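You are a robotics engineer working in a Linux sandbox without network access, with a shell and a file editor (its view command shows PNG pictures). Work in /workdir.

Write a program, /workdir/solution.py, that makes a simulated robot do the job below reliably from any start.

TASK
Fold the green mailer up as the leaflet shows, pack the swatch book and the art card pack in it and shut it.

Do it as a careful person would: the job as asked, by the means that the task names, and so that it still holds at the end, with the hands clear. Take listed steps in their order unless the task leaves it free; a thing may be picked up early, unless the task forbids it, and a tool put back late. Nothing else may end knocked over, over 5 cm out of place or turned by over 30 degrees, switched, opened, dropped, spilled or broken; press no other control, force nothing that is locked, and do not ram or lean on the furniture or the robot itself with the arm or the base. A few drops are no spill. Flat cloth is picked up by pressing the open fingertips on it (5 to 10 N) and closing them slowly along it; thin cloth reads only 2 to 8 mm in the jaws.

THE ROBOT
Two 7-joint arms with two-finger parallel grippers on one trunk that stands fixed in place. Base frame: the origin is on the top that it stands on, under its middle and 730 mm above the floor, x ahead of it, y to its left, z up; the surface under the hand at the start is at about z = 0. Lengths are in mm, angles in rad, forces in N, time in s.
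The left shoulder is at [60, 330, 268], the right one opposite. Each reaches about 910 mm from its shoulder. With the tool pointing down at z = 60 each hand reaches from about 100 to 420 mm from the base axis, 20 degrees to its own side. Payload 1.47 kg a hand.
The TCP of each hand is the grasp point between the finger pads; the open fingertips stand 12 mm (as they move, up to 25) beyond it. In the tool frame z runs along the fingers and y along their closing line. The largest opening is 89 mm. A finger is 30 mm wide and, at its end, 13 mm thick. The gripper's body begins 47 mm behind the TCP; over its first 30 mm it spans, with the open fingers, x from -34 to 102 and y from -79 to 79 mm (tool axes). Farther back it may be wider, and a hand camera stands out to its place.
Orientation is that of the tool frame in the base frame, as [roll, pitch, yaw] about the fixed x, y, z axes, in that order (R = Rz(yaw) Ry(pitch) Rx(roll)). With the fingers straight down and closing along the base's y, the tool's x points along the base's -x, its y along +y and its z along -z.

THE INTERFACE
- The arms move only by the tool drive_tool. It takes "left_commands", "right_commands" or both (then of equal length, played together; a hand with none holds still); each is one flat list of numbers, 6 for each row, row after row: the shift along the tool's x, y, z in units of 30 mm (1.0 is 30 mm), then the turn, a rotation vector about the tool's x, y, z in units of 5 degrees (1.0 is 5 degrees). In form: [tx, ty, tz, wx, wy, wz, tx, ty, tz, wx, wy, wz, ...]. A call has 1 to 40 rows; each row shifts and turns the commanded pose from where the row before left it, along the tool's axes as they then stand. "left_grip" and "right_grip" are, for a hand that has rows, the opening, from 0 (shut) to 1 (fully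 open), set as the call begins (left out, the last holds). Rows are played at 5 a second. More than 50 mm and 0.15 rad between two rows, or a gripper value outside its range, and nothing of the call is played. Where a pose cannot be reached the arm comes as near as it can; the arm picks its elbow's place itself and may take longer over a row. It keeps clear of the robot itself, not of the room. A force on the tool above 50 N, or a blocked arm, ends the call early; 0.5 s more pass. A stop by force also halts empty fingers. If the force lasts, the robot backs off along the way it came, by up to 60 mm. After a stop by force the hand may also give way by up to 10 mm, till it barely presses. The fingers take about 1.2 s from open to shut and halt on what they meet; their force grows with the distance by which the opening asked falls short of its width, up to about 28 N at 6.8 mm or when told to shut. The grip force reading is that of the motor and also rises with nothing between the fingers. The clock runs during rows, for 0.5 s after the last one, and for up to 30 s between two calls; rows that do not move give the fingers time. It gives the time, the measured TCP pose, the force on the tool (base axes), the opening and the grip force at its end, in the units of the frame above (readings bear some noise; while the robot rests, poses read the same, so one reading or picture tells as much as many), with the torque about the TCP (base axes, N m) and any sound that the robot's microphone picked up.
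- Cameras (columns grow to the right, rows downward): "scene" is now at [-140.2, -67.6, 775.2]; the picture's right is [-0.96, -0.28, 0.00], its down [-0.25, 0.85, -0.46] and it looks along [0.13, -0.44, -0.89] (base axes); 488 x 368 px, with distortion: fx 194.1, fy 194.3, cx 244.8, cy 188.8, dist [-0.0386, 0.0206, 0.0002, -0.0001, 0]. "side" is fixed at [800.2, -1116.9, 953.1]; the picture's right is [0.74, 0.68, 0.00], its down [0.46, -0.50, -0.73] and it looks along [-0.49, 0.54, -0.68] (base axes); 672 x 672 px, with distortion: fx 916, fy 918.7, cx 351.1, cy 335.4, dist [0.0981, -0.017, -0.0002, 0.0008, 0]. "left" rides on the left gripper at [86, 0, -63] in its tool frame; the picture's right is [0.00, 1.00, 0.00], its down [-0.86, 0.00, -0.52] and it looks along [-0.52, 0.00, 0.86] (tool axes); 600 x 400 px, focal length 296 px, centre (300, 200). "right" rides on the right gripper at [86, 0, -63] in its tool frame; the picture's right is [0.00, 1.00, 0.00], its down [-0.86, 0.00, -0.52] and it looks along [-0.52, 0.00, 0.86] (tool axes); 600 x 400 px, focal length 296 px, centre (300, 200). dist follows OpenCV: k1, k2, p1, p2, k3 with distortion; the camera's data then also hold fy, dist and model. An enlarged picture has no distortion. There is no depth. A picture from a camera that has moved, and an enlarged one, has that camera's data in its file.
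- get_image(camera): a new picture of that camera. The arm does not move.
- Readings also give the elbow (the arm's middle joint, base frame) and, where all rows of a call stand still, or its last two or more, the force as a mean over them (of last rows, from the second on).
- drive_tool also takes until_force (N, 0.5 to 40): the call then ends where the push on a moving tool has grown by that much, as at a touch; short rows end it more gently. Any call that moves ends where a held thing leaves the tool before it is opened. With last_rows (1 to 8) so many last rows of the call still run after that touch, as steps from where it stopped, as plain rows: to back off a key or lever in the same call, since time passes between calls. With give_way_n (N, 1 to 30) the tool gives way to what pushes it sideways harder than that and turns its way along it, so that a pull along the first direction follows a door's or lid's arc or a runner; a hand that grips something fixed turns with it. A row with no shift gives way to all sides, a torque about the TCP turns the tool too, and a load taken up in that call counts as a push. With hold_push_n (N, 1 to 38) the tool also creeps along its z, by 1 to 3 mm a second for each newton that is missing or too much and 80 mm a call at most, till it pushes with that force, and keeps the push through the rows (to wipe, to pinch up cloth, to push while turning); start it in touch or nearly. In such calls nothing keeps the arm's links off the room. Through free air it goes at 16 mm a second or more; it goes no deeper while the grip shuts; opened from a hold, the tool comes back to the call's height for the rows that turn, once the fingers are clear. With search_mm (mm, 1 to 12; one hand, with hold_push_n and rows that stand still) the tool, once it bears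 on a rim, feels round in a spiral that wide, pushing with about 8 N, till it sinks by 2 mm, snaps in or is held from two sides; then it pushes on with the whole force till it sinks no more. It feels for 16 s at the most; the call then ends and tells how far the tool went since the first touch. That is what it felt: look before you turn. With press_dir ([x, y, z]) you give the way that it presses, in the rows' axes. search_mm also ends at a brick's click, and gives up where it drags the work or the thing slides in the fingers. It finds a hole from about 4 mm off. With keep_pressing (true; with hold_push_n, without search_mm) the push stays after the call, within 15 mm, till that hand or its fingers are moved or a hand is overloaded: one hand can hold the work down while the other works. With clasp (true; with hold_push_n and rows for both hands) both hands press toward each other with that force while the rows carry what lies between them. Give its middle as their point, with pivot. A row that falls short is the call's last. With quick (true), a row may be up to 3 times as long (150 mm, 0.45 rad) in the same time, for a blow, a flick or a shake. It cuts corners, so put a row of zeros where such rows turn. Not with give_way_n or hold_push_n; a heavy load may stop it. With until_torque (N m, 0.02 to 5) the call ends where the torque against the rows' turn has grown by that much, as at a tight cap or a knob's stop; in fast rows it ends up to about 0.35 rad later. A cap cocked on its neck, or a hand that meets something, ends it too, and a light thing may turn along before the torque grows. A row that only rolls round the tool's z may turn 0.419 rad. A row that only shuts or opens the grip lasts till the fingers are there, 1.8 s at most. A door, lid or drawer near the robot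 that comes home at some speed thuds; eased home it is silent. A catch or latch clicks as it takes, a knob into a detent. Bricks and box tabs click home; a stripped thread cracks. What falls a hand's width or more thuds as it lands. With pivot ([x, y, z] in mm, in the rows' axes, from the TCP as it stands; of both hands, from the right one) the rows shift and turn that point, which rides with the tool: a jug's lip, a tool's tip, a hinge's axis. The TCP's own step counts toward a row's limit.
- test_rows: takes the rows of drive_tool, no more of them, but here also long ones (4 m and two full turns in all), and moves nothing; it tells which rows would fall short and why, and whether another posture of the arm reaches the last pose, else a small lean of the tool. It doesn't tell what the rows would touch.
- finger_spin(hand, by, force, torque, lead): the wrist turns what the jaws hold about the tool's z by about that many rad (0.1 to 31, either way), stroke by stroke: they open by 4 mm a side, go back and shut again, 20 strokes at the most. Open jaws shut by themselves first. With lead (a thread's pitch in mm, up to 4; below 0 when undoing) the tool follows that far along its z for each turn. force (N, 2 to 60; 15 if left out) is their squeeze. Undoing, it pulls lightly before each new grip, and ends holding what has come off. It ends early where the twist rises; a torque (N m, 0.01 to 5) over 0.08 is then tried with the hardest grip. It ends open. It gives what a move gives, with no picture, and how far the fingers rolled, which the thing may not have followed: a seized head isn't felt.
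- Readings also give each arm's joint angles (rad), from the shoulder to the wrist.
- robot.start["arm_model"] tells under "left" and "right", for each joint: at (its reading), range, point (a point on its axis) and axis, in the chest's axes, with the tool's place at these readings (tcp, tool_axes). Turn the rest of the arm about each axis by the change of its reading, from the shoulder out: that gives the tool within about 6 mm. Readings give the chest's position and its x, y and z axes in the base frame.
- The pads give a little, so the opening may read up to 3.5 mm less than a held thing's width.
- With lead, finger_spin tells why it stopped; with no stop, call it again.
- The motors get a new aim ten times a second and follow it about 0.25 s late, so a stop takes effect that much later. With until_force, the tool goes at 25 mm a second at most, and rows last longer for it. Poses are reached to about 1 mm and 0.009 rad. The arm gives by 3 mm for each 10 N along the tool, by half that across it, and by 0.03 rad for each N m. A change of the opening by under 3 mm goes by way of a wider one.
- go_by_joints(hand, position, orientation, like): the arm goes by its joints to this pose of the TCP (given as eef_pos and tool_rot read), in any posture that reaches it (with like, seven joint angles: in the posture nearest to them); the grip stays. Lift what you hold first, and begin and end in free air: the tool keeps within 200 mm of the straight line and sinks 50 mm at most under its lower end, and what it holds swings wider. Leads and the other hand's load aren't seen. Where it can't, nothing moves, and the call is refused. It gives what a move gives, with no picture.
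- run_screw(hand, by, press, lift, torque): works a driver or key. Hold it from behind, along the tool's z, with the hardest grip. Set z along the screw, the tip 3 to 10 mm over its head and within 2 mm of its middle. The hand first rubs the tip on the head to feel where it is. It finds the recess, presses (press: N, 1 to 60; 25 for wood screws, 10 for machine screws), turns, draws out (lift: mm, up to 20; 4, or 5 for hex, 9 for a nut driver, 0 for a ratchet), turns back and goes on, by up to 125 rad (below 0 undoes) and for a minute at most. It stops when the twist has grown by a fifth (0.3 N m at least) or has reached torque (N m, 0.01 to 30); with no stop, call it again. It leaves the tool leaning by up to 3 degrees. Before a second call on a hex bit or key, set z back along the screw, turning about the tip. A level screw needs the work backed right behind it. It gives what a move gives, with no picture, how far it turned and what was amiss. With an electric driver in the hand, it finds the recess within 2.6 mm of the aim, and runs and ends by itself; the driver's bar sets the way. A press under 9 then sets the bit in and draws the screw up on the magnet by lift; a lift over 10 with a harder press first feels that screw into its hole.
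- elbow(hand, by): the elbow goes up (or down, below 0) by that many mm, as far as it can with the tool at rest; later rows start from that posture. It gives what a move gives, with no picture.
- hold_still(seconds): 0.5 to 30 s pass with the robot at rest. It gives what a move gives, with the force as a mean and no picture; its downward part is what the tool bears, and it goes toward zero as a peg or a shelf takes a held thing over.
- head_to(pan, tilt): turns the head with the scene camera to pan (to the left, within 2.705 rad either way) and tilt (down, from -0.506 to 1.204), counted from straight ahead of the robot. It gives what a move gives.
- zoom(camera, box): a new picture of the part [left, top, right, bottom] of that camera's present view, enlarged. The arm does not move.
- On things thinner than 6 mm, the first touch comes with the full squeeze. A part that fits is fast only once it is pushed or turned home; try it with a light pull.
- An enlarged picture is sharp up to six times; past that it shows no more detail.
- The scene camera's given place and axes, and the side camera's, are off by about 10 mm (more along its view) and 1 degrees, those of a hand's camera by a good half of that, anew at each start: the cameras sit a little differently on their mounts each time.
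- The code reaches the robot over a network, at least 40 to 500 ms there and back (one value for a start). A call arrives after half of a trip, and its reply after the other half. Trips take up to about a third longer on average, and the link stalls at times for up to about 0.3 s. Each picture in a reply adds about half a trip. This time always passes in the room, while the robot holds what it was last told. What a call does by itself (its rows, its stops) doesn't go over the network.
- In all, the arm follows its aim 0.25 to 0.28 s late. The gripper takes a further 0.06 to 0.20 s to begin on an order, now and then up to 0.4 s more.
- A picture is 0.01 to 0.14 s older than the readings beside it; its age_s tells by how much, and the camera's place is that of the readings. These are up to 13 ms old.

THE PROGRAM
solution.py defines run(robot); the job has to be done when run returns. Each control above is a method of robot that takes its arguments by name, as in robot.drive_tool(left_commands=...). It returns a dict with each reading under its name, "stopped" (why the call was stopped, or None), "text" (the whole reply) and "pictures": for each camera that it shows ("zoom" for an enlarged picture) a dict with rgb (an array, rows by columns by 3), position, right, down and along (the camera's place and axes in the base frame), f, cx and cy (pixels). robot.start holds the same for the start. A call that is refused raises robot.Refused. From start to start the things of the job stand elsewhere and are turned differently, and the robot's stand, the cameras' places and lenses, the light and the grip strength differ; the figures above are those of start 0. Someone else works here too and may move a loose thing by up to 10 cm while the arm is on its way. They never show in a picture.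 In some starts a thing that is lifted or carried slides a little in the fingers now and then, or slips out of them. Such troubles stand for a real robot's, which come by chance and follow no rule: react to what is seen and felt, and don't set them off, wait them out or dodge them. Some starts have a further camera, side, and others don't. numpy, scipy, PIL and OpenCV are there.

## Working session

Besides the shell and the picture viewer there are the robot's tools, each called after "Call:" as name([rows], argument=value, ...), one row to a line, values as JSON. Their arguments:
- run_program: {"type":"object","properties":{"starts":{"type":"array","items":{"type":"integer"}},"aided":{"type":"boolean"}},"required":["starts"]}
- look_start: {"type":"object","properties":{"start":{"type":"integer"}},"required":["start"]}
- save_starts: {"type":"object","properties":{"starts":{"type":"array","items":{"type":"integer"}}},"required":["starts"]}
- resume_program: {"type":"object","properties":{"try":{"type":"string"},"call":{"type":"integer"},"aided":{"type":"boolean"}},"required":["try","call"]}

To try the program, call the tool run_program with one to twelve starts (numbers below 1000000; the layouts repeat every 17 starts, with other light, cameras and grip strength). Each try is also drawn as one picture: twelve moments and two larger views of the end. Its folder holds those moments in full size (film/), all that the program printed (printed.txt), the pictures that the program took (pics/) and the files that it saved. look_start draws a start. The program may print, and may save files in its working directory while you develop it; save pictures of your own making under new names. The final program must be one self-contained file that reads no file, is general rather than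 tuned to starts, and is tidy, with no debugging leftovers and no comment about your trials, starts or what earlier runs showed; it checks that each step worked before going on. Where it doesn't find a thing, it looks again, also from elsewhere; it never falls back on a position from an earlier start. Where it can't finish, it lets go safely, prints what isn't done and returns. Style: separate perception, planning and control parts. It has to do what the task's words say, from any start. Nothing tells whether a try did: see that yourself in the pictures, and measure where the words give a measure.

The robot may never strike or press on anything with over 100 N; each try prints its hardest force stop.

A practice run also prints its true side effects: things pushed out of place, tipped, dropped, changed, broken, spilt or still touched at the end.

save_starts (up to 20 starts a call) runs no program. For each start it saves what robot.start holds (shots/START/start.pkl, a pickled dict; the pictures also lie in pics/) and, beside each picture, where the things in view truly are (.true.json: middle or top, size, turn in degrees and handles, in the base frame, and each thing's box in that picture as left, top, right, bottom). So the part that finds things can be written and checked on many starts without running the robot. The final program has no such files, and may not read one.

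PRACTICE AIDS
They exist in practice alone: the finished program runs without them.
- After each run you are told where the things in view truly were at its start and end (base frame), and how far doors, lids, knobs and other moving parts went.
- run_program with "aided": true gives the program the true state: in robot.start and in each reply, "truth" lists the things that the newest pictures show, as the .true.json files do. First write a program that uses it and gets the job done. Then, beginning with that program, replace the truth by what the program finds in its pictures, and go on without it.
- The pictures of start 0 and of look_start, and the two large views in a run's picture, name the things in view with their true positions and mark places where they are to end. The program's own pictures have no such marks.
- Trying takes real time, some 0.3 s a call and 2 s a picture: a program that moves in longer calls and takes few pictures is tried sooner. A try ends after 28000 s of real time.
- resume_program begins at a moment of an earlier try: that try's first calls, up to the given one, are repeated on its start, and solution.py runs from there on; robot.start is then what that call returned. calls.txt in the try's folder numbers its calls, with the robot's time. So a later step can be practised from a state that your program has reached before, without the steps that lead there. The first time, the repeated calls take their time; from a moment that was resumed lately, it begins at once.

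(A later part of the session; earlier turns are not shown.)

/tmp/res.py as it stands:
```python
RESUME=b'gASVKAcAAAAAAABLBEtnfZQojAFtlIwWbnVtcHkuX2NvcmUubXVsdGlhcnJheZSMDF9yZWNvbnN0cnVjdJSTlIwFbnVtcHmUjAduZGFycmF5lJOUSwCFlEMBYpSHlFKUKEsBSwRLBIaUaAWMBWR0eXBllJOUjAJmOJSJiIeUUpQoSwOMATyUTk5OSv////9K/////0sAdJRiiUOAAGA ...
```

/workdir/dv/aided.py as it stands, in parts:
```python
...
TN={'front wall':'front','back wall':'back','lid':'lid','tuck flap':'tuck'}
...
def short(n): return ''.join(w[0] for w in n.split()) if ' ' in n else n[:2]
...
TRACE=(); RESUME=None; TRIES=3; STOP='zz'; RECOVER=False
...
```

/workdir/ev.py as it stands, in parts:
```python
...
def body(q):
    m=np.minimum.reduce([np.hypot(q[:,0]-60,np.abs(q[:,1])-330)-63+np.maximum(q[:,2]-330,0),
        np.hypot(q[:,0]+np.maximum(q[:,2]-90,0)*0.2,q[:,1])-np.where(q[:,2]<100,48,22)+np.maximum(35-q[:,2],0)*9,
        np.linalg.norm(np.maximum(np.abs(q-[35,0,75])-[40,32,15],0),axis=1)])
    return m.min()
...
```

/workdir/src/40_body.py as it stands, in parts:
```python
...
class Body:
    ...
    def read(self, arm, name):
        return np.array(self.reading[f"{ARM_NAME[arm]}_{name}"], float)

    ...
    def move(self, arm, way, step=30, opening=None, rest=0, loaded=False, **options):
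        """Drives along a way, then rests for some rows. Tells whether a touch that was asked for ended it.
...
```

```bash
cd /workdir; cat src/42_sight.py dv/aided.py dv/res.py; sh lg 080 150 | grep -v "^s[0-9] " | head -0; cat runs/080_start7/log.txt | cut -c1-230 | tail -40
```

```text
# ======================================================================================
# Control: looking
# ======================================================================================

NOWHERE = np.array([[-9e3, 0, 0]])
TABLE_LOW, TABLE_HIGH = (-80, -820), (420, 820)
CALIBRATION_REACHES = (24, 16, 12, 8, 6, 4, 3, 3)


class Sight:
    """Takes the pictures and keeps what is known of the mailer and the things."""

    def __init__(self, body):
        self.body = body
        self.mailer, self.items, self.packed = None, {}, {}
        self.missing = {"mailer", *ITEMS}
        self.changed, self.loose = set(), set()

    def item_points(self, but=None):
        return np.vstack([NOWHERE] + [apply(frame, ITEM_POINTS) for name, frame in self.items.items() if name != but])

    def obstacles(self, but=None):
        """Points on all that lies on the table."""
        return np.vstack([self.item_points(but), self.mailer.points() if self.mailer else NOWHERE])

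    def covers(self):
        frames = [*self.items.values(), *(self.mailer.frame @ frame for frame in self.packed.values())]
        return [apply(frame, 1.1 * ITEM_POINTS) for frame in frames]

    def head_zoom(self, point, radius):
        self.body.turn_head(0.0 if abs(point[1]) < 230 else 0.9 * np.sign(point[1]))
        return self.body.zoom("scene", np.asarray(point, float), radius)

    def views_of(self, point, radius):
        """Enlarged pictures of a place from the head and from the hands that wait above it."""
        cameras = [name for arm, name in ARM_NAME.items() if self.body.tool(arm)[2, 3] > 300]
        return [self.head_zoom(point, radius)] + [self.body.zoom(camera, point, radius) for camera in cameras]

    def table_views(self):
        return ([self.head_zoom((160, y, 0), 330) for y in (480, -480, 0)]
                + [self.body.look(camera) for camera in ARM_NAME.values()])

    def find_missing(self, views):
        if "mailer" in self.missing:
            blank, share = find_blank(views)
            if share > 0.6 and self.calibrate(views, blank):
                self.missing.remove("mailer")
        for name in self.missing & set(ITEMS):
            frame = find_item(views, name, TABLE_LOW, TABLE_HIGH, self.mailer)
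            if frame is not None:
                self.items[name] = frame
                self.missing.remove(name)

    # ---- the mailer ------------------------------------------------------------------

    def calibrate(self, views, blank):
        """Learns from views of the flat blank where it lies and how the cameras sit. Tells whether they agree."""
        seats = self.body.seats
        before = seats.values, seats.knowledge
        fit = MailerFit(views, blank, [15, 15, 5] + [0.01] * len(FOLDS), self.covers())
        fit.refine(CALIBRATION_REACHES, calibrating=True)
        if fit.support > 0.8:
            self.mailer = fit.mailer
        else:
            seats.values, seats.knowledge = before
        return fit.support > 0.8

    def expect(self, folds, frame=None):
        self.mailer = Mailer(self.mailer.frame if frame is None else frame, {**self.mailer.folds, **folds})
        self.changed |= set(folds)
        self.loose |= set(folds)

    def settle(self, folds):
        """These folds are held at these angles from now on."""
        self.mailer = self.mailer.folded(folds)
        self.loose -= set(folds)

    def fold_doubt(self, fold, drift):
        if fold in self.changed:
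            return max(15, min(drift, 30))
        return (8 if fold == "back" else 3) if fold in self.loose else 0.3

    def mailer_views(self, drift=0):
        points = self.mailer.points()
        middle = (points.min(0) + points.max(0)) / 2
        return self.views_of(middle, 0.9 * norm(points - middle, axis=1).max() + 25 + drift / 2)

    def fit_mailer(self, views, drift):
        doubts = {fold: self.fold_doubt(fold, drift) for fold in FOLDS}
        fit = MailerFit(views, self.mailer, [drift, drift, drift / 2, *doubts.values()], self.covers())
        for longest in (drift / 2, 6)[:1 + (drift > 30 and bool(self.loose))]:
            if drift > 6:
                fit.slide(longest)
            for fold in FOLDS:
                if doubts[fold] > 3:
                    fit.scan(fold)
            fit.refine()
        return fit

    def observe(self, drift):
        """Finds the mailer's place and folds, within `drift` of what is expected or else farther off."""
        fit = self.fit_mailer(self.mailer_views(drift), drift)
        if fit.support < 0.68:
            fit = max(fit, self.fit_mailer(self.mailer_views(100), 100), key=lambda each: each.support)
        if fit.support < 0.45:
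            raise Trouble("the mailer does not look as expected")
        self.mailer, self.changed = fit.mailer, set()

    def confirm(self):
        """A last look before a hand goes down: is the mailer still where it was?"""
        fit = MailerFit(self.mailer_views(), self.mailer, [30, 30, 15] + [1] * len(FOLDS), self.covers())
        fit.slide(32)
        if apart(fit.mailer.frame, self.mailer.frame) > 18:
            self.mailer = fit.mailer
            raise Trouble("the mailer has been moved")

    # ---- the things ------------------------------------------------------------------

    def look_at_item(self, name, arm):
        """Updates a thing's place from a hand above it; it has to be about where it was."""
        view, known = self.body.look(ARM_NAME[arm]), self.items[name]
        frame, likeness = fit_item([view], name, known, LYING, self.mailer)
        if likeness < LIKENESS:
            frame = find_item([view], name, known[:2, 3] - 120, known[:2, 3] + 120, self.mailer)
        if frame is None:
            self.missing.add(name)
            raise Trouble(f"the {name} is not where it was")
        self.items[name] = frame
        if apart(frame, known) > 35:
            raise Trouble(f"the {name} has been moved")

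    def look_at_held(self, name, arm, holding):
        """The tool's pose in the frame of the held thing, which may have slid along the pads."""
        nominal = self.body.tool(arm) @ inv(holding)
        frame, likeness = fit_item([self.body.look(ARM_NAME[arm])], name, nominal, HELD, None)
        shift, spin = difference(np.eye(4), inv(nominal) @ frame)
        return holding if likeness < 0.55 else inv(pose(turn(Y, np.degrees(spin[1])), shift[0] * X)) @ holding

    def look_in_box(self, name):
        """Checks that a thing that was packed lies flat within the walls."""
        box, frame = self.mailer.frame, self.packed.pop(name)
        frame, likeness = fit_item(self.views_of(box[:3, 3], 110), name, box @ frame, LYING, self.mailer)
        if likeness < 0.68 or not is_in_box(inv(box) @ frame):
            self.missing.add(name)
            raise Trouble(f"the {name} does not lie in the box")
        self.packed[name] = inv(box) @ frame


import pickle, time, base64
TN={'front wall':'front','back wall':'back','lid':'lid','tuck flap':'tuck'}
for _a,_n in(('right','left'),('left','right')):
    TN.update({_a+' front ear':'front ear '+_n,_a+' back ear':'back ear '+_n,_a+' lid wing':'wing '+_n,_a+' outer wall':'outer '+_n,_a+' wall top':'top '+_n,_a+' inner wall':'inner '+_n})
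def true_frame(tr):
    m=tr['green mailer']; a0=np.radians(m['yaw']); A=[(0,0)];B=[m['centre'][:2]]
    for n,l in {'front wall':(0,-54),'back wall':(0,54),'left outer wall':(-88.3,0),'right outer wall':(88.3,0)}.items():
        if n in tr: A.append(l);B.append(tr[n]['pivot'][:2])
    for s,n in((-1,'left'),(1,'right')):
        if all(abs(tr.get(n+k,{'now':9})['now'])<3 for k in(' outer wall',' wall top',' inner wall')):
            A+=[(s*186.05,0),(s*156.1,0),(s*149.3,0)];B+=[tr[n+' inner wall']['centre'][:2],tr[n+' inner wall']['pivot'][:2],tr[n+' wall top']['pivot'][:2]]
    A=np.array(A,float);B=np.array(B,float); a,bb=A-A.mean(0),B-B.mean(0); k=2500
    th=np.degrees(np.arctan2((a[:,0]*bb[:,1]-a[:,1]*bb[:,0]).sum()+k*np.sin(a0),(a*bb).sum()+k*np.cos(a0)))
    return flat_pose(*(B.mean(0)-turn(Z,th)[:2,:2]@A.mean(0)),th)
def short(n): return ''.join(w[0] for w in n.split()) if ' ' in n else n[:2]
def show(m): return f"({m.centre[0]:.0f},{m.centre[1]:.0f},{m.yaw:.0f}) "+' '.join(f"{short(n)}{a:.0f}" for n,a in m.folds.items() if abs(a)>2)
class Rec:
    """wraps the robot: counts calls, keeps truth and pictures"""
    def __init__(s,robot):
        s.r=robot; s.last=s.start=robot.start; s.Refused=robot.Refused; s.n=0; s.truth={}; s.fresh={}; s.V=[]; s.log=[]; s.hard=0; s.step=''; s.T={}
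    def __getattr__(s,name):
        def f(**kw):
            s.n+=1; t0=time.time(); old=s.last; rep=getattr(s.r,name)(**kw); s.last=rep if 'left_eef_pos' in rep else old; s.T[name]=s.T.get(name,0)+time.time()-t0
            if rep.get('pictures') and 'truth' in rep:
                t=rep['truth']; t=t['things'] if isinstance(t,dict) else t
                t={x['name'].replace('green mailer ',''):x for x in t}; s.truth.update(t); s.fresh.update(t)
            if name in('drive_tool','go_by_joints','elbow'):
                s.hard=max(s.hard,*(norm(rep[a+'_ft_force']) for a in('left','right')))
                a='left' if 'left_commands' in kw or kw.get('hand')=='left' else 'right'
                arm=1 if a=='left' else -1; q=np.array(rep[a+'_joint angles']); c,r=arm_balls(arm,q[None]); wide=(abs(c[0,:,1])+r).max(); note=f'WIDE{wide:.0f}' if wide>458 and abs(rep[a+'_eef_pos'][1])<370 else ''
                if name=='drive_tool' and not rep['stopped']:
                    q0=np.array(old[a+'_joint angles'])[None]; ax,tc=kinematics(arm,q0)[:2]; way=[pose(ax[0],tc[0])]
                    for row in np.reshape(kw[a+'_commands'],(-1,6)): way.append(way[-1]@small_motion(row*[30,30,30,5,5,5]))
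                    dev=abs(track(arm,q0,way)[0][-1][0]-q).max()
                    if dev>.3: note+=f' DEV{dev:.1f}'
                if note: note+=str(q.round(1).tolist())
                s.log.append(f"{s.n} {note} {s.step[:14]} {name[:5]} {a[0]} p{np.round(rep[a+'_eef_pos']).astype(int).tolist()} w{rep[a+'_width']:.0f} F{np.round(rep['left_ft_force']).astype(int).tolist()}{np.round(rep['right_ft_force']).astype(int).tolist()} {(rep['stopped'] or '')[:60]} {' '.join(l for l in rep['text'].splitlines() if l.startswith('heard') or 'short' in l)[:150]}")
            return rep
        return f
def true_item(t): return flat_pose(*t['centre'][:2],t['yaw'])
def true_mailer(tr): return Mailer(true_frame(tr),{TN[n]:t['now'] for n,t in tr.items() if n in TN})
def off(a,b): d=inv(a)@b; return f"{d[0,3]:.1f},{d[1,3]:.1f},{bearing(d[:3,0]):.1f}"
def recording(robot):
    R=Rec(robot); p=Packer(R); b=p.body; sg=p.sight; raw=b.view; R.events=[]; R.support=0
    def view(camera,picture):
        pic=dict(picture); pic['rgb']=cv2.imencode('.png',np.asarray(pic['rgb'],np.uint8))[1]
        R.V.append(dict(camera=camera,picture=pic,reading={k:v for k,v in b.reading.items() if k not in('pictures','text','truth')},call=R.n)); v=raw(camera,picture); v.index=len(R.V)-1; return v
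    b.view=view
    fm=sg.fit_mailer
    def fit_mailer(v,d):
        f=fm(v,d); R.support=f"{R.support or ''} s{f.support:.2f}"; return f
    sg.fit_mailer=fit_mailer
    def wrapped(kind):
        f=getattr(sg,kind)
        def g(*a):
            k=len(R.V); given=a and isinstance(a[0],list); R.support=0; t0=time.time()
            if not given: R.fresh={}
            e=dict(kind=kind,step=R.step,holder=p.hands.holder,call=R.n,guess=sg.mailer and (sg.mailer.frame,dict(sg.mailer.folds)),changed=set(sg.changed),loose=set(sg.loose),items=dict(sg.items),packed=dict(sg.packed),seats=b.seats.values.copy(),args=() if given else a)
            r=None; err=''
            try: r=f(*a); return r
            except Trouble as t: err='!!'; raise
            finally:
                e.update(views=[v.index for v in a[0]] if given else list(range(k,len(R.V))),truth=dict(R.truth),fresh=list(R.fresh),result=sg.mailer and (sg.mailer.frame,dict(sg.mailer.folds))); R.events.append(e)
                tr=R.truth if given else {n:R.truth[n] for n in R.fresh}; txt=''
                if kind in('observe','calibrate','confirm') and sg.mailer:
                    txt=f"{R.support or ''} "
                    if 'green mailer' in tr:
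                        tm=true_mailer(tr); R.true=tm
                        txt+=off(tm.frame,sg.mailer.frame)+' '+' '.join(f"{short(n)}{x:.0f}{sg.mailer.folds[n]-x:+.0f}" for n,x in tm.folds.items() if abs(sg.mailer.folds[n]-x)>4 and kind=='observe')
                    else: txt+=show(sg.mailer)
                for n in(ITEMS if kind=='find_missing' else a[:1] if kind.startswith('look') else()):
                    fr=b.tool(a[1])@inv(r) if kind=='look_at_held' and r is not None else sg.mailer.frame@sg.packed[n] if n in sg.packed else sg.items.get(n)
                    txt+=f" {n[:3]} "+('none' if fr is None or(n in sg.missing and kind!='look_at_held') else off(true_item(tr[n]),fr) if n in tr else str(fr[:3,3].round()))
                R.log.append(f"-- e{len(R.events)-1} {kind} {txt} {err} {time.time()-t0:.0f}s")
        setattr(sg,kind,g)
    for kind in('observe','calibrate','confirm','find_missing','look_at_item','look_at_held','look_in_box'): wrapped(kind)
    R.true=None
    return R,p
def get_state(p):
    sg,h,b=p.sight,p.hands,p.body
    return dict(m=sg.mailer and (sg.mailer.frame,sg.mailer.folds),p={k:v for k,v in vars(p).items() if k not in('body','sight','hands','spoilt') and not callable(v)},h=(h.holder,h.grip,h.place,h.wall),aim=b.aim,seats=vars(b.seats),pan=b.head_pan,
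        extra={k:v for k,v in vars(sg).items() if k not in('body','mailer') and not callable(v)})
def set_state(p,s):
    sg,h,b=p.sight,p.hands,p.body
    sg.mailer=s['m'] and Mailer(*s['m']); vars(p).update(s['p']); h.holder,h.grip,h.place,h.wall=s['h']; vars(b.seats).update(s['seats']); b.head_pan=s['pan']; vars(sg).update(s['extra'])
    for a in(1,-1):
        if norm((b.aim[a]-s['aim'][a])[:3,3])<4: b.aim[a]=s['aim'][a]
_print=print
def print(*a): _print(*[str(x)[:130] for x in a])
TRACE=(); RESUME=None; TRIES=3; STOP='zz'; RECOVER=False
def run(robot):
    R,p=recording(robot); t0=time.time(); states=[]; first=0
    play=p.hands.play
    def traced(arm,strokes):
        for k,s in enumerate(strokes):
            play(arm,[s])
            if any(t in R.step for t in TRACE):
                R.fresh={}
                for c in('scene','left','right'): R.get_image(camera=c)
                R.log.append('   true '+' '.join(f"{short(TN[n])}{t['now']:.0f}" for n,t in R.fresh.items() if n in TN and abs(t['now'])>2))
    p.hands.play=traced
    if RESUME: first,R.n,st=pickle.loads(base64.b64decode(RESUME)); set_state(p,st)
    real=p.steps; recover=p.recover
    def recovering(folds):
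        try: recover(folds)
        except Trouble as e: R.log.append('== recover TROUBLE '+str(e)[:90]); raise
    p.recover=recovering
    def steps():
        for k,(name,f,folds) in enumerate(real()):
            if k<first: continue
            def g(k=k,name=name,f=f):
                states.append(pickle.dumps((k,R.n,get_state(p)))); R.step=name; R.hard=0; n0=R.n; err=''; i=len(states)-1
                try: f()
                except Trouble as e:
                    err='TROUBLE '+str(e)[:90]; k0=len(R.V); R.fresh={}
                    if p.mailer:
                        for c in('scene','left','right'): p.body.zoom(c,p.mailer.centre+30*Z,220)
                    if 'green mailer' in R.fresh: R.true=true_mailer(R.fresh)
                    err+=f' v{k0}'; raise
                finally: R.log.append(f"== s{i} @{n0} {name[:22]} F{R.hard:.0f} {show(R.true or p.mailer) if p.mailer else ''} {err}")
            yield name,g,folds
            if name.startswith(STOP): return
    p.steps=steps
    try: do_job(p); p.let_go()
    except Exception:
        import traceback; open('crash.txt','w').write(traceback.format_exc()); print('CRASH',traceback.format_exc().splitlines()[-1][:100])
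    finally:
        open('log.txt','w').write('\n'.join(R.log)+'\n'); print(f'{time.time()-t0:.0f}s {R.n} calls cpu {time.process_time():.0f}')
        for i in range(0,len(R.V),60): pickle.dump(R.V[i:i+60],open(f'views{i//60:02}.pkl','wb'))
        pickle.dump(dict(events=R.events,states=states),open('rec.pkl','wb'))
"""python3 dv/res.py RUN STEP [extra files] -> builds solution.py that resumes at that step; prints call number"""
import sys,pickle,base64,os,glob
d=glob.glob(f'/workdir/runs/{sys.argv[1]}*')[0]; s=pickle.load(open(d+'/rec.pkl','rb'))['states'][int(sys.argv[2])]
open('/tmp/res.py','w').write(f"RESUME={base64.b64encode(s)!r}\n"+os.environ.get('SET','')+'\n')
os.system('cd /workdir; sh mk dv/aided.py /tmp/res.py '+' '.join(sys.argv[3:])); print(d,'call',pickle.loads(s)[1])
-- e34 confirm  -0.0,0.9,-0.1   3s
333  roll the left  drive r p[255, -94, 49] w50 F[0, 0, 1][0, 0, 1]  
334  roll the left  drive r p[255, -94, 49] w3 F[0, 0, 0][0, 0, 1]  
335  roll the left  drive r p[255, -90, 51] w3 F[0, -1, 0][0, 1, 0]  
-- e35 observe  s0.96 0.3,1.0,0.0 il72+7  4s
338  roll the left  go_by l p[258, 79, 191] w0 F[0, 0, 0][-1, 2, 0]  
339  roll the left  drive l p[204, 148, 176] w0 F[0, 0, 0][1, 0, 1]  
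340  roll the left  drive l p[132, 121, 144] w0 F[1, 0, 0][0, 0, 1]  
341  roll the left  drive l p[192, 104, 146] w0 F[-1, 1, 1][2, 0, -2]  
342  roll the left  drive l p[163, 110, 146] w0 F[0, 0, 0][0, 1, 0]  
343  roll the left  drive l p[232, 166, 176] w0 F[-1, 0, 0][-1, 0, 0]  
344  roll the left  drive l p[271, 160, 31] w88 F[1, 2, 3][0, 0, 0]  
345  roll the left  drive l p[254, 101, 31] w88 F[1, 4, 4][0, -2, 0]  
346  roll the left  drive l p[252, 91, 54] w55 F[1, 2, -1][0, -2, 1]  
347  roll the left  drive l p[240, 41, 67] w59 F[0, 0, 3][-1, 0, -2]  
348  roll the left  drive l p[242, 44, 54] w45 F[0, 1, 5][0, 0, -3]  
349  roll the left  drive l p[243, 49, 48] w41 F[-1, 3, 8][1, 0, -2]  
350  roll the left  drive l p[243, 49, 48] w40 F[-4, 2, 15][0, 0, -1]  
351  roll the left  drive l p[243, 49, 47] w41 F[-4, 0, 12][0, 1, -1]  
352  roll the left  drive l p[244, 50, 48] w41 F[-3, -3, 10][1, 2, 0]  
353  roll the left  drive l p[244, 50, 47] w41 F[-3, 0, 12][1, 0, -2]  
354  roll the left  drive l p[244, 50, 48] w41 F[-4, -4, 8][1, 2, 0]  
355  roll the left  drive l p[251, 51, 72] w36 F[0, -1, 6][-1, 2, 0] stopped in row 3 (left hand): the held thing left the tool;  
356  roll the left  drive l p[252, 52, 99] w39 F[0, 0, -1][0, 1, 0] stopped in row 3 (left hand): the held thing left the tool;  
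357  roll the left  drive l p[259, 50, 110] w30 F[1, -1, -1][-1, 0, 0]  
358  roll the left  drive l p[240, 52, 99] w0 F[0, -1, 0][0, 1, 0]  
359  roll the left  drive l p[241, 54, 94] w0 F[0, 0, 0][-1, 0, 0] stopped in row 5 (left hand): the force on the tool changed  
360  roll the left  drive l p[241, 53, 93] w0 F[-2, 2, 7][0, 0, -1]  
361  roll the left  drive l p[241, 53, 93] w0 F[-7, 1, 19][0, -1, 0]  
362  roll the left  drive l p[240, 52, 92] w0 F[-7, 3, 22][1, -1, -1]  
363  roll the left  drive l p[240, 51, 92] w0 F[-9, 2, 26][1, 0, 0]  
364  roll the left  drive l p[240, 51, 92] w0 F[-9, 3, 29][1, 0, -1]  
365  roll the left  drive l p[240, 52, 116] w0 F[1, -1, 2][0, 0, 0] stopped in row 3 (left hand): the held thing left the tool;  
366  roll the left  drive l p[238, 56, 148] w0 F[0, 0, 1][0, 0, 0]  
367  roll the left  go_by l p[359, 188, 381] w0 F[-1, 0, 1][0, 0, 1]  
-- e36 observe  s0.99 0.2,0.5,-0.1   4s
== s11 @328 roll the left side in F31 (214,-29,75) fr88 ba79 ber-13 fel85 bel80 ol41 TROUBLE the outer left panel stands at 41 degrees v93
373  roll the left  drive r p[255, -92, 50] w44 F[0, 0, 0][0, 0, 0]  
374  roll the left  drive r p[253, -101, 124] w44 F[1, 0, 1][-1, -1, 0]  
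375  roll the left  go_by r p[360, -188, 380] w44 F[0, 0, 0][-1, -1, 0]  
```

```bash
cd /workdir; for d in runs/080_*; do echo $d; grep "^==" $d/log.txt | grep -E "stand|ears|flap|roll" | cut -c4-170; done; for d in runs/076_*; do echo $d; grep -E "^==" $d/log.txt | grep -E "stand|ears|flap|roll" | cut -c1-170; done
```

```text
runs/080_start0
s8 @368 stand the long walls u F33 (262,-121,90) li6 fr71 ba83 ber-17 
s9 @404 fold the left ears in F8 (225,25,52) fr88 ba72 fel88 ber-16 li6 bel79 
s11 @443 roll the left side in F30 (213,-30,75) fr88 ba80 ber-14 fel88 li6 bel79 il65 TROUBLE the outer left panel stands at 41 degrees v136
s12 @484 roll the left side in F30 (213,-29,75) fr88 ba80 ber-14 fel88 li6 bel79 ol41 TROUBLE the outer left panel stands at 40 degrees v148
s13 @532 roll the left side in F29 (214,-28,75) fr88 ba78 ber-14 fel88 li6 il66 bel79 TROUBLE the outer left panel stands at 51 degrees v160
runs/080_start10
s6 @200 stand the long walls u F30 (261,-120,90) fr71 ba84 ber-18 
s7 @235 fold the left ears in F9 (226,25,52) fr88 ba73 ber-16 fel89 bel79 
s9 @273 roll the left side in F34 (213,-28,75) fr87 ba81 ber-14 fel89 bel79 il67 TROUBLE the outer left panel stands at 40 degrees v79
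s10 @313 roll the left side in F30 (213,-29,75) fr88 ba80 ber-14 fel89 bel79 ol43 TROUBLE the outer left panel stands at 42 degrees v91
s11 @361 roll the left side in F29 (213,-28,75) fr88 ba81 ber-14 fel89 bel79 il71 TROUBLE the outer left panel stands at 40 degrees v103
runs/080_start15
s6 @195 stand the long walls u F33 (263,120,90) li4 fr72 ba86 bel-21 
s7 @231 fold the right ears in F4 (225,-25,128) fr88 ba75 bel-20 fer90 li3 ber83 
s9 @271 roll the right side in F31 (214,27,105) fr88 ba84 bel-18 fer89 li4 ir90 tr90 or90 
s10 @300 fold the left ears in F10 (225,25,52) fer89 fr87 ir90 tr89 or90 ber89 ba84 fel90 li3 bel89 
s12 @345 roll the left side in F31 (213,-29,75) fer89 fr88 ir90 tr89 or90 ber89 ba85 fel89 li3 il88 tl92 
s15 @427 fold the tuck flap F6 (223,30,125) fel89 fr87 il88 tl92 ol90 bel89 ba84 fer89 ir90 tr89 
s18 @492 shut the lid F15 (265,75,90) tu65 wl88 li47 tl94 fel90 ol90 il85 wr93 fr87 bel90 tr89 ba91 TROUBLE the lid panel stands at 47 degrees v146
s19 @525 shut the lid F2 (210,75,91) tu81 wl88 li47 tl94 fel90 fr87 ol90 il85 wr93 tr89 bel90 fer90 TROUBLE the lid panel stands at 49 degrees v157
s20 @551 shut the lid F2 (152,76,90) tu81 wl88 li47 tl94 fel90 fr87 ol90 il86 wr93 tr89 bel90 TROUBLE the lid panel stands at 47 degrees v168
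runs/080_start2
s7 @234 stand the long walls u F34 (260,-122,91) li10 fr69 ba83 ber-16 
s8 @268 fold the left ears in F8 (223,24,52) fr88 ba71 fel90 ber-15 li9 bel78 
s10 @306 roll the left side in F32 (215,-27,75) fr88 ba80 ber-13 fel89 li10 bel78 il69 TROUBLE the outer left panel stands at 41 degrees v92
s11 @346 roll the left side in F29 (215,-28,75) fr88 ba79 ber-13 fel90 li10 bel78 ol41 TROUBLE the outer left panel stands at 40 degrees v104
s12 @395 roll the left side in F33 (213,-30,75) fr88 ba79 ber-13 fel90 li10 bel78 ol42 TROUBLE the outer left panel stands at 41 degrees v116
runs/080_start22
s6 @170 stand the long walls u F31 (257,118,89) fr69 bel-16 ba83 
s7 @205 fold the right ears in F8 (224,-24,128) fr87 ba72 fer89 bel-15 ber79 
s9 @243 roll the right side in F28 (212,26,105) fr88 ba81 bel-13 fer89 ber76 ir67 TROUBLE the outer right panel stands at 41 degrees v69
s10 @284 roll the right side in F27 (214,27,105) fr88 ol2 ba75 bel-13 fer89 or51 ber79 TROUBLE stopped (right hand): the held thing left the tool v79
s11 @333 roll the right side in F22 (220,24,106) fr88 ol3 ba78 bel-13 fer89 ber79 or51 TROUBLE the outer right panel stands at 58 degrees v91
runs/080_start3
s6 @180 stand the long walls u F29 (257,-122,91) fr71 ba84 ber-19 
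s7 @214 fold the left ears in F5 (225,25,52) fr88 ba74 ber-18 fel89 bel81 
s9 @252 roll the left side in F30 (214,-27,75) fr88 ba84 ber-17 fel89 il91 tl88 ol90 
s10 @281 fold the right ears in F10 (226,-24,128) fel89 fr88 il91 tl88 ol90 bel89 ba84 fer89 ber90 
s12 @326 roll the right side in F30 (212,28,105) fel89 fr88 il92 tl88 ol90 bel89 ba84 fer89 ber90 ir49 TROUBLE the outer right panel stands at 40 degrees v89
s13 @361 roll the right side in F32 (214,28,105) fel89 fr88 il92 tl88 ol90 bel89 ba85 fer89 ir86 tr93 
s17 @477 fold the tuck flap F13 (220,-32,55) fer89 fr86 ir87 tr93 or90 ber89 ba84 fel89 il92 tl88 
runs/080_start7
s6 @162 stand the long walls u F34 (253,-120,92) fr68 ba82 ber-16 
s7 @197 fold the left ears in F10 (225,25,52) fr88 ba72 ber-14 fel85 bel80 
s9 @238 roll the left side in F31 (214,-28,75) fr88 ba80 ber-13 fel85 bel80 il66 TROUBLE the outer left panel stands at 41 degrees v69
s10 @278 roll the left side in F30 (212,-30,75) fr88 ba79 ber-13 fel85 bel80 ol41 TROUBLE the outer left panel stands at 40 degrees v81
s11 @328 roll the left side in F31 (214,-29,75) fr88 ba79 ber-13 fel85 bel80 ol41 TROUBLE the outer left panel stands at 41 degrees v93
runs/080_start9
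s6 @162 stand the long walls u F30 (259,-120,90) li3 fr70 ba84 ber-19 
s7 @197 fold the left ears in F2 (226,25,52) fr88 ba75 ber-18 fel88 li3 bel81 
s9 @236 roll the left side in F31 (212,-29,75) fr88 ba84 ber-16 fel89 li3 il90 tl89 ol90 
s10 @266 fold the right ears in F11 (224,-26,128) fel89 fr87 il91 tl89 ol90 bel89 ba84 fer89 li3 ber89 
s12 @311 roll the right side in F31 (215,29,105) fel89 fr88 il91 tl89 ol90 bel89 ba84 fer89 ir90 li3 tr90 
runs/076_start0
runs/076_start15
== 5 @284 stand the long walls u F28 (259,121,90) fr70 ba86 bel-25 
== 6 @318 fold the right ears in F0 (259,121,90) fr70 ba86 bel-25 TROUBLE the left arm has no clear way
== 6 @321 fold the right ears in F0 (259,121,90) fr70 ba86 bel-25 TROUBLE the left arm has no clear way
runs/076_start5
== 5 @287 stand the long walls u F28 (255,120,88) fr70 ba87 bel-25 
== 6 @321 fold the right ears in F3 (224,-25,128) fr88 ba78 bel-23 ber85 fer90 
== 8 @357 roll the right side in F30 (215,28,105) fr88 ba86 bel-21 ber90 fer89 or90 tr93 ir86 
== 9 @420 fold the left ears in F10 (225,26,52) fr87 ba85 bel91 fel90 ber89 fer89 or90 tr93 ir87 
== 11 @463 roll the left side in F34 (214,-28,75) fr88 ba86 bel89 fel90 ol90 tl94 il86 ber89 fer89 or90 tr93 ir87 
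== 14 @563 fold the tuck flap F7 (222,30,125) fr87 ba85 tu63 bel89 fel89 ol90 tl94 il86 ber89 fer89 or90 tr93 ir87 
runs/076_start6
== 5 @126 stand the long walls u F30 (254,120,88) fr69 ba85 li5 bel-20 
== 6 @160 fold the right ears in F3 (226,-27,128) fr88 ba76 li5 bel-19 ber82 fer90 
== 8 @196 roll the right side in F30 (214,30,105) fr88 ba84 li6 bel-18 ber90 fer89 or90 tr91 ir88 
== 9 @259 fold the left ears in F9 (224,25,52) fr86 ba84 li5 bel88 fel88 ber89 fer89 or90 tr91 ir89 
== 11 @302 roll the left side in F29 (215,-29,75) fr88 ba85 li5 bel90 fel89 ol90 tl92 il87 ber89 fer89 or90 tr91 ir89 
== 14 @402 fold the tuck flap F8 (221,30,125) fr87 ba84 tu63 bel89 fel89 ol90 tl92 il87 ber89 fer89 or90 tr90 ir89 
runs/076_start7
== 5 @160 stand the long walls u F30 (259,-123,91) fr69 ba82 ber-16 
== 6 @192 fold the left ears in F0 (259,-123,91) fr69 ba82 ber-16 TROUBLE the right arm has no clear way
== 6 @195 fold the left ears in F0 (259,-123,91) fr69 ba82 ber-16 TROUBLE the right arm has no clear way
```

```bash
cd /workdir; for s in 7 3; do echo start $s; grep -n "roll the" runs/080_start$s/log.txt | head -32 | cut -c1-170; done
```

```text
start 7
206:239  roll the left  go_by l p[300, 133, 195] w0 F[0, 0, 0][0, 0, 4]  
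207:240  roll the left  drive l p[202, 144, 176] w0 F[0, 0, 0][0, -1, 4]  
208:241  roll the left  drive l p[135, 116, 146] w0 F[-1, 0, 0][0, 0, 4]  
209:242  roll the left  drive l p[191, 101, 145] w0 F[0, 0, 1][-1, 0, 4]  
210:243  roll the left  drive l p[164, 108, 145] w0 F[0, 0, 0][-1, 0, 5]  
211:244  roll the left  drive l p[227, 164, 175] w0 F[-1, 1, 0][1, 1, 4]  
212:245  roll the left  drive l p[275, 192, 39] w0 F[0, 0, 0][-1, 0, 5]  
213:246  roll the left  drive l p[243, 67, 126] w0 F[0, 0, 0][0, 0, 5]  
214:247  roll the left  drive l p[249, 79, 126] w0 F[-1, 0, 0][0, -1, 6]  
215:248  roll the left  drive l p[253, 97, 124] w59 F[0, 2, 0][0, -1, 4]  
216:249  roll the left  drive l p[241, 40, 89] w60 F[0, 1, 3][0, 0, 4]  
217:250  roll the left  drive l p[240, 39, 66] w56 F[-1, 0, 2][1, 0, 3]  
218:251  roll the left  drive l p[240, 43, 52] w43 F[-1, 0, 1][0, 0, 4]  
219:252  roll the left  drive l p[242, 46, 44] w26 F[0, -1, 1][1, 1, 4]  
220:253  roll the left  drive l p[243, 49, 42] w15 F[-1, 3, 0][0, 1, 3]  
221:254  roll the left  drive l p[243, 51, 41] w9 F[0, 3, 0][-1, -2, 3]  
222:255  roll the left  drive l p[243, 51, 42] w9 F[1, 3, 0][-1, -2, 5]  
223:256  roll the left  drive l p[244, 49, 42] w13 F[-1, 0, 0][1, -1, 5]  
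224:257  roll the left  drive l p[244, 50, 44] w30 F[0, -1, 0][1, 0, 4]  
225:258  roll the left  drive l p[258, 48, 112] w30 F[0, 0, 0][0, 1, 3]  
226:259  roll the left  drive l p[237, 52, 101] w0 F[-1, 1, 0][-1, 1, 4]  
227:260  roll the left  drive l p[239, 50, 94] w0 F[-1, -1, 2][0, 1, 0] stopped in row 5 (left hand): the force on the tool changed  
228:261  roll the left  drive l p[238, 49, 94] w0 F[-1, 1, 8][0, 0, 1]  
229:262  roll the left  drive l p[238, 49, 93] w0 F[-6, 1, 18][0, 0, 1]  
230:263  roll the left  drive l p[238, 47, 93] w0 F[-11, 1, 26][0, 0, -1]  
231:264  roll the left  drive l p[238, 46, 92] w0 F[-12, 1, 29][2, -1, -1]  
232:265  roll the left  drive l p[240, 49, 114] w0 F[-1, 0, 1][0, 0, 0] stopped in row 3 (left hand): the held thing left the tool;  
233:266  roll the left  drive l p[237, 50, 149] w0 F[0, 1, 0][0, 1, 1]  
234:267  roll the left  go_by l p[359, 188, 381] w0 F[0, 0, -1][0, 0, 0]  
236:== s9 @238 roll the left side in F31 (214,-28,75) fr88 ba80 ber-13 fel85 bel80 il66 TROUBLE the outer left panel stands at 41 degrees v69
237:273  roll the left  drive r p[255, -90, 50] w44 F[-1, 1, 0][0, 0, 1]  
238:274  roll the left  drive r p[255, -98, 124] w44 F[0, -1, 0][0, -1, 0]  
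start 3
215:253  roll the left  go_by l p[301, 133, 196] w0 F[0, 0, 0][0, 1, 3]  
216:254  roll the left  drive l p[203, 148, 174] w0 F[0, 1, 0][1, 1, 3]  
217:255  roll the left  drive l p[134, 120, 144] w0 F[-1, -1, 0][-1, 0, 4]  
218:256  roll the left  drive l p[192, 102, 146] w0 F[0, 1, 0][-1, 0, 3]  
219:257  roll the left  drive l p[163, 109, 145] w0 F[0, -1, 0][0, -2, 2]  
220:258  roll the left  drive l p[231, 165, 175] w0 F[-1, 0, 0][0, 0, 3]  
221:259  roll the left  drive l p[276, 196, 32] w0 F[0, 0, 0][0, 1, 3]  
222:260  roll the left  drive l p[242, 68, 127] w0 F[-1, 0, 0][0, -1, 4]  
223:261  roll the left  drive l p[252, 80, 128] w0 F[-1, 1, 0][0, 0, 3]  
224:262  roll the left  drive l p[257, 99, 125] w59 F[0, 0, 0][0, 0, 4]  
225:263  roll the left  drive l p[239, 41, 88] w60 F[1, 1, 2][0, -1, 4]  
226:264  roll the left  drive l p[240, 41, 65] w58 F[1, 0, 3][0, 0, 4]  
227:265  roll the left  drive l p[242, 44, 51] w42 F[0, 0, 2][0, 2, 1]  
228:266  roll the left  drive l p[243, 47, 45] w27 F[0, -1, 2][0, 2, 2]  
229:267  roll the left  drive l p[244, 48, 44] w21 F[-2, 0, 7][1, 2, 2]  
230:268  roll the left  drive l p[244, 49, 44] w20 F[-2, -2, 6][0, 3, 2]  
231:269  roll the left  drive l p[244, 49, 44] w19 F[-2, -2, 7][0, 1, 3]  
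232:270  roll the left  drive l p[244, 51, 44] w13 F[1, -1, 1][0, 0, 1]  
233:271  roll the left  drive l p[243, 52, 44] w30 F[0, 0, 0][0, 1, 1]  
234:272  roll the left  drive l p[260, 48, 114] w30 F[0, 1, 0][0, 0, 2]  
235:273  roll the left  drive l p[240, 53, 103] w0 F[0, 0, 0][0, -1, 3]  
236:274  roll the left  drive l p[240, 52, 92] w0 F[0, -1, 0][0, 1, 0] stopped in row 6 (left hand): the force on the tool changed  
237:275  roll the left  drive l p[240, 51, 91] w0 F[1, 0, 6][0, 0, 1]  heard: click, click
238:276  roll the left  drive l p[240, 51, 90] w0 F[-5, 4, 17][0, -1, 1]  
239:277  roll the left  drive l p[240, 50, 90] w0 F[-9, 7, 28][2, 0, -3]  
240:278  roll the left  drive l p[240, 53, 150] w0 F[0, -1, 1][0, 0, 0]  
241:279  roll the left  go_by l p[359, 188, 380] w0 F[0, 0, 0][0, 1, 1]  
243:== s9 @252 roll the left side in F30 (214,-27,75) fr88 ba84 ber-17 fel89 il91 tl88 ol90 
284:327  roll the right go_by r p[330, -166, 172] w0 F[0, 0, 1][0, 0, 0]  
285:328  roll the right drive r p[276, -191, 115] w0 F[0, 1, 0][0, 0, -1]  
286:329  roll the right drive r p[277, -193, 41] w0 F[1, 0, -1][0, -1, 0]  
287:330  roll the right drive r p[241, -69, 125] w0 F[-1, 0, 0][0, -1, 0]  
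```

```bash
cd /workdir
python3 - <<'E'
import re
s=open('dv/aided.py').read()
old=s[s.index("    play=p.hands.play\n"):s.index("    if RESUME:")]
new='''    move=p.body.move
    def traced(*a,**k):
        r=move(*a,**k)
        if any(t in R.step for t in TRACE): trace(R,p)
        return r
    p.body.move=traced
'''
s=s.replace(old,new)
s=s.replace("_print=print\n",'''CAMS=('scene',); WATCH=''
def trace(R,p):
    R.fresh={}
    for c in CAMS: R.get_image(camera=c)
    R.log[-1]+=' | '+' '.join(f"{short(TN[n])}{t['now']:.0f}" for n,t in sorted(R.fresh.items()) if n in TN and abs(t['now'])>2 and(not WATCH or short(TN[n]) in WATCH.split()))
_print=print
''')
open('dv/aided.py','w').write(s)
E
SET="TRACE=('roll',); TRIES=1; STOP='roll'; CAMS=('scene','left')" python3 dv/res.py 080_start7 9; ls runs/080_start7 | head -20
```

```text
/workdir/runs/080_start7 call 238
calls.txt
film
film.png
log.txt
pics
printed.txt
rec.pkl
solution.py
views00.pkl
views01.pkl
```

Call:
resume_program(try="080_start7", call=238, aided=true)

```text
start 7: the program ran to its end; ended at 508 s after 97 calls; force stops 0; side effects: none; picture: runs/081_start7/film.png
truly, at the start (base frame, mm): green mailer middle [214.0, -49.0, 2.0], turned 119.0 degrees; swatch book middle [284.0, -487.0, 9.0], turned -60.0 degrees; green mailer inside top [211.0, -51.0, 3.0], turned 119.0 degrees; art card pack middle [18.0, 129.0, 9.0], turned 39.0 degrees; pan tray leaflet middle [-206.0, -840.0, 393.0], turned -90.0 degrees; green mailer left front ear middle [340.0, -103.0, 2.0], turned to -0.0 degrees (shut 90.0, open 0.0); green mailer front wall middle [287.0, -8.0, 2.0], turned to 0.0 degrees (shut 90.0, open 0.0); green mailer left outer wall middle [272.0, -153.0, 2.0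], turned to -0.0 degrees (shut 90.0, open 0.0); green mailer left wall top middle [289.0, -182.0, 2.0], turned to 0.0 degrees (shut 90.0, open 0.0); green mailer left inner wall middle [305.0, -211.0, 2.0], turned to 0.0 degrees (shut 90.0, open 0.0); green mailer right front ear middle [233.0, 86.0, 2.0], turned to -0.0 degrees (shut 90.0, open 0.0)
truly, at the end (base frame, mm): green mailer middle [229.0, 5.0, 2.0], turned 102.0 degrees; swatch book middle [284.0, -487.0, 9.0], turned -60.0 degrees; green mailer inside top [225.0, 4.0, 3.0], turned 102.0 degrees; art card pack middle [263.0, 290.0, 9.0], turned 0.0 degrees; green mailer right front ear middle [288.0, 128.0, 2.0], turned to 0.2 degrees (shut 90.0, open 0.0); green mailer left inner wall middle [267.0, -177.0, 2.0], turned to 0.0 degrees (shut 90.0, open 0.0); green mailer left front ear middle [332.0, -85.0, 2.0], turned to 0.1 degrees (shut 90.0, open 0.0); green mailer left wall top middle [260.0, -145.0, 2.0], turned to 0.1 degrees (shut 90.0, open 0.0); green mailer left outer wall middle [253.0, -112.0, 2.0], turned to 0.0 degrees (shut 90.0, open 0.0); green mailer right wall top middle [198.0, 155.0, 2.0], turned to 0.2 degrees (shut 90.0, open 0.0); green mailer right inner wall middle [191.0, 187.0, 2.0], turned to 0.1 degrees (shut 90.0, open 0.0); green mailer right outer wall middle [205.0, 122.0, 2.0], turned to 0.0 degrees (shut 90.0, open 0.0); green mailer front wall middle [311.0, 22.0, 2.0], turned to -0.0 degrees (shut 90.0, open 0.0); green mailer left back ear middle [170.0, -118.0, 2.0], turned to 0.1 degrees (shut 90.0, open 0.0)
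truly, parts that move: green mailer left front ear turns from 90 (shut) to 0 (open) degrees: -0 at the start, -0 to 0.1 on the way, 0.1 at the end; green mailer front wall turns from 90 (shut) to 0 (open) degrees: 0 at the start, 0 to 0.1 on the way, -0 at the end; green mailer left outer wall turns from 90 (shut) to 0 (open) degrees: -0 at the start, -0 to 0.1 on the way, 0 at the end; green mailer left wall top turns from 90 (shut) to 0 (open) degrees: 0 at the start, 0 to 0.1 on the way, 0.1 at the end; green mailer left inner wall turns from 90 (shut) to 0 (open) degrees: 0 at the start, 0 to 0 on the way, 0 at the end; green mailer right front ear turns from 90 (shut) to 0 (open) degrees: -0 at the start, -0 to 0.2 on the way, 0.2 at the end; green mailer left lid wing turns from 90 (shut) to 0 (open) degrees: 0 at the start, 0 to 0.1 on the way, 0.1 at the end; green mailer left back ear turns from 90 (shut) to 0 (open) degrees: 0 at the start, 0 to 0.1 on the way, 0.1 at the end
Trying to roll the left side in: the mailer does not look as expected.
Not done: roll the left side in.
120s 335 calls cpu 11
```

```bash
cd /workdir; head -c 600 runs/080_start7/calls.txt; echo; paste <(cut -c1-60 runs/080_start7/calls.txt) <(cut -c1-60 runs/081_start7/calls.txt) | awk 'NR%12==0' | head -22; grep -E "^==" runs/080_start7/log.txt | head -7 | cut -c1-100
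```

```text
1 5.0 s go_by_joints
2 9.1 s drive_tool
3 11.3 s go_by_joints
4 13.3 s head_to
5 13.4 s get_image
6 13.6 s zoom
7 16.0 s head_to
8 16.1 s get_image
9 16.3 s zoom
10 18.1 s head_to
11 18.2 s get_image
12 18.4 s zoom
13 18.6 s get_image
14 18.8 s get_image
15 30.6 s go_by_joints
16 30.7 s get_image
17 30.9 s zoom
18 34.5 s go_by_joints
19 47.4 s go_by_joints
20 49.7 s go_by_joints
21 53.6 s go_by_joints
22 56.2 s drive_tool
23 56.3 s get_image
24 58.1 s drive_tool
25 58.2 s get_image
26 60.6 s drive_tool
27 63.4 s drive_tool
28 68.6 s drive_tool
29 68.8 s get_image
30 70.1 s drive_tool
31 72.6 s
12 18.4 s zoom	12 18.3 s zoom
24 58.1 s drive_tool	24 58.0 s drive_tool
36 85.0 s go_by_joints	36 83.4 s go_by_joints
48 105.6 s zoom	48 103.6 s zoom
60 123.7 s drive_tool	60 120.7 s drive_tool
72 142.3 s zoom	72 138.7 s zoom
84 157.9 s zoom	84 154.1 s zoom
96 171.7 s zoom	96 167.9 s zoom
108 195.4 s go_by_joints	108 191.5 s go_by_joints
120 214.2 s drive_tool	120 210.2 s drive_tool
132 238.9 s zoom	132 234.6 s zoom
144 260.6 s go_by_joints	144 256.2 s go_by_joints
156 283.3 s drive_tool	156 279.1 s drive_tool
168 300.2 s drive_tool	168 295.9 s drive_tool
180 330.0 s drive_tool	180 325.7 s drive_tool
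192 355.7 s drive_tool	192 350.6 s drive_tool
204 380.1 s drive_tool	204 375.9 s drive_tool
216 404.1 s drive_tool	216 400.1 s drive_tool
228 424.0 s go_by_joints	228 419.9 s go_by_joints
240 445.4 s drive_tool	240 442.0 s drive_tool
252 471.1 s drive_tool	252 451.1 s drive_tool
264 492.3 s drive_tool	264 462.0 s drive_tool
== s0 @0 find the mailer and th F1 (214,-49,119)  
== s1 @18 put the things aside F2 (214,-49,119)  
== s2 @36 bring the blank before F10 (218,-4,100)  
== s3 @98 check the cameras on t F1 (218,-4,100)  
== s4 @107 raise the front wall F32 (216,-4,101) fr70 
== s5 @134 crease the back wall F19 (263,-119,89) fr44 ba30 
== s6 @162 stand the long walls u F34 (253,-120,92) fr68 ba82 ber-16 
```

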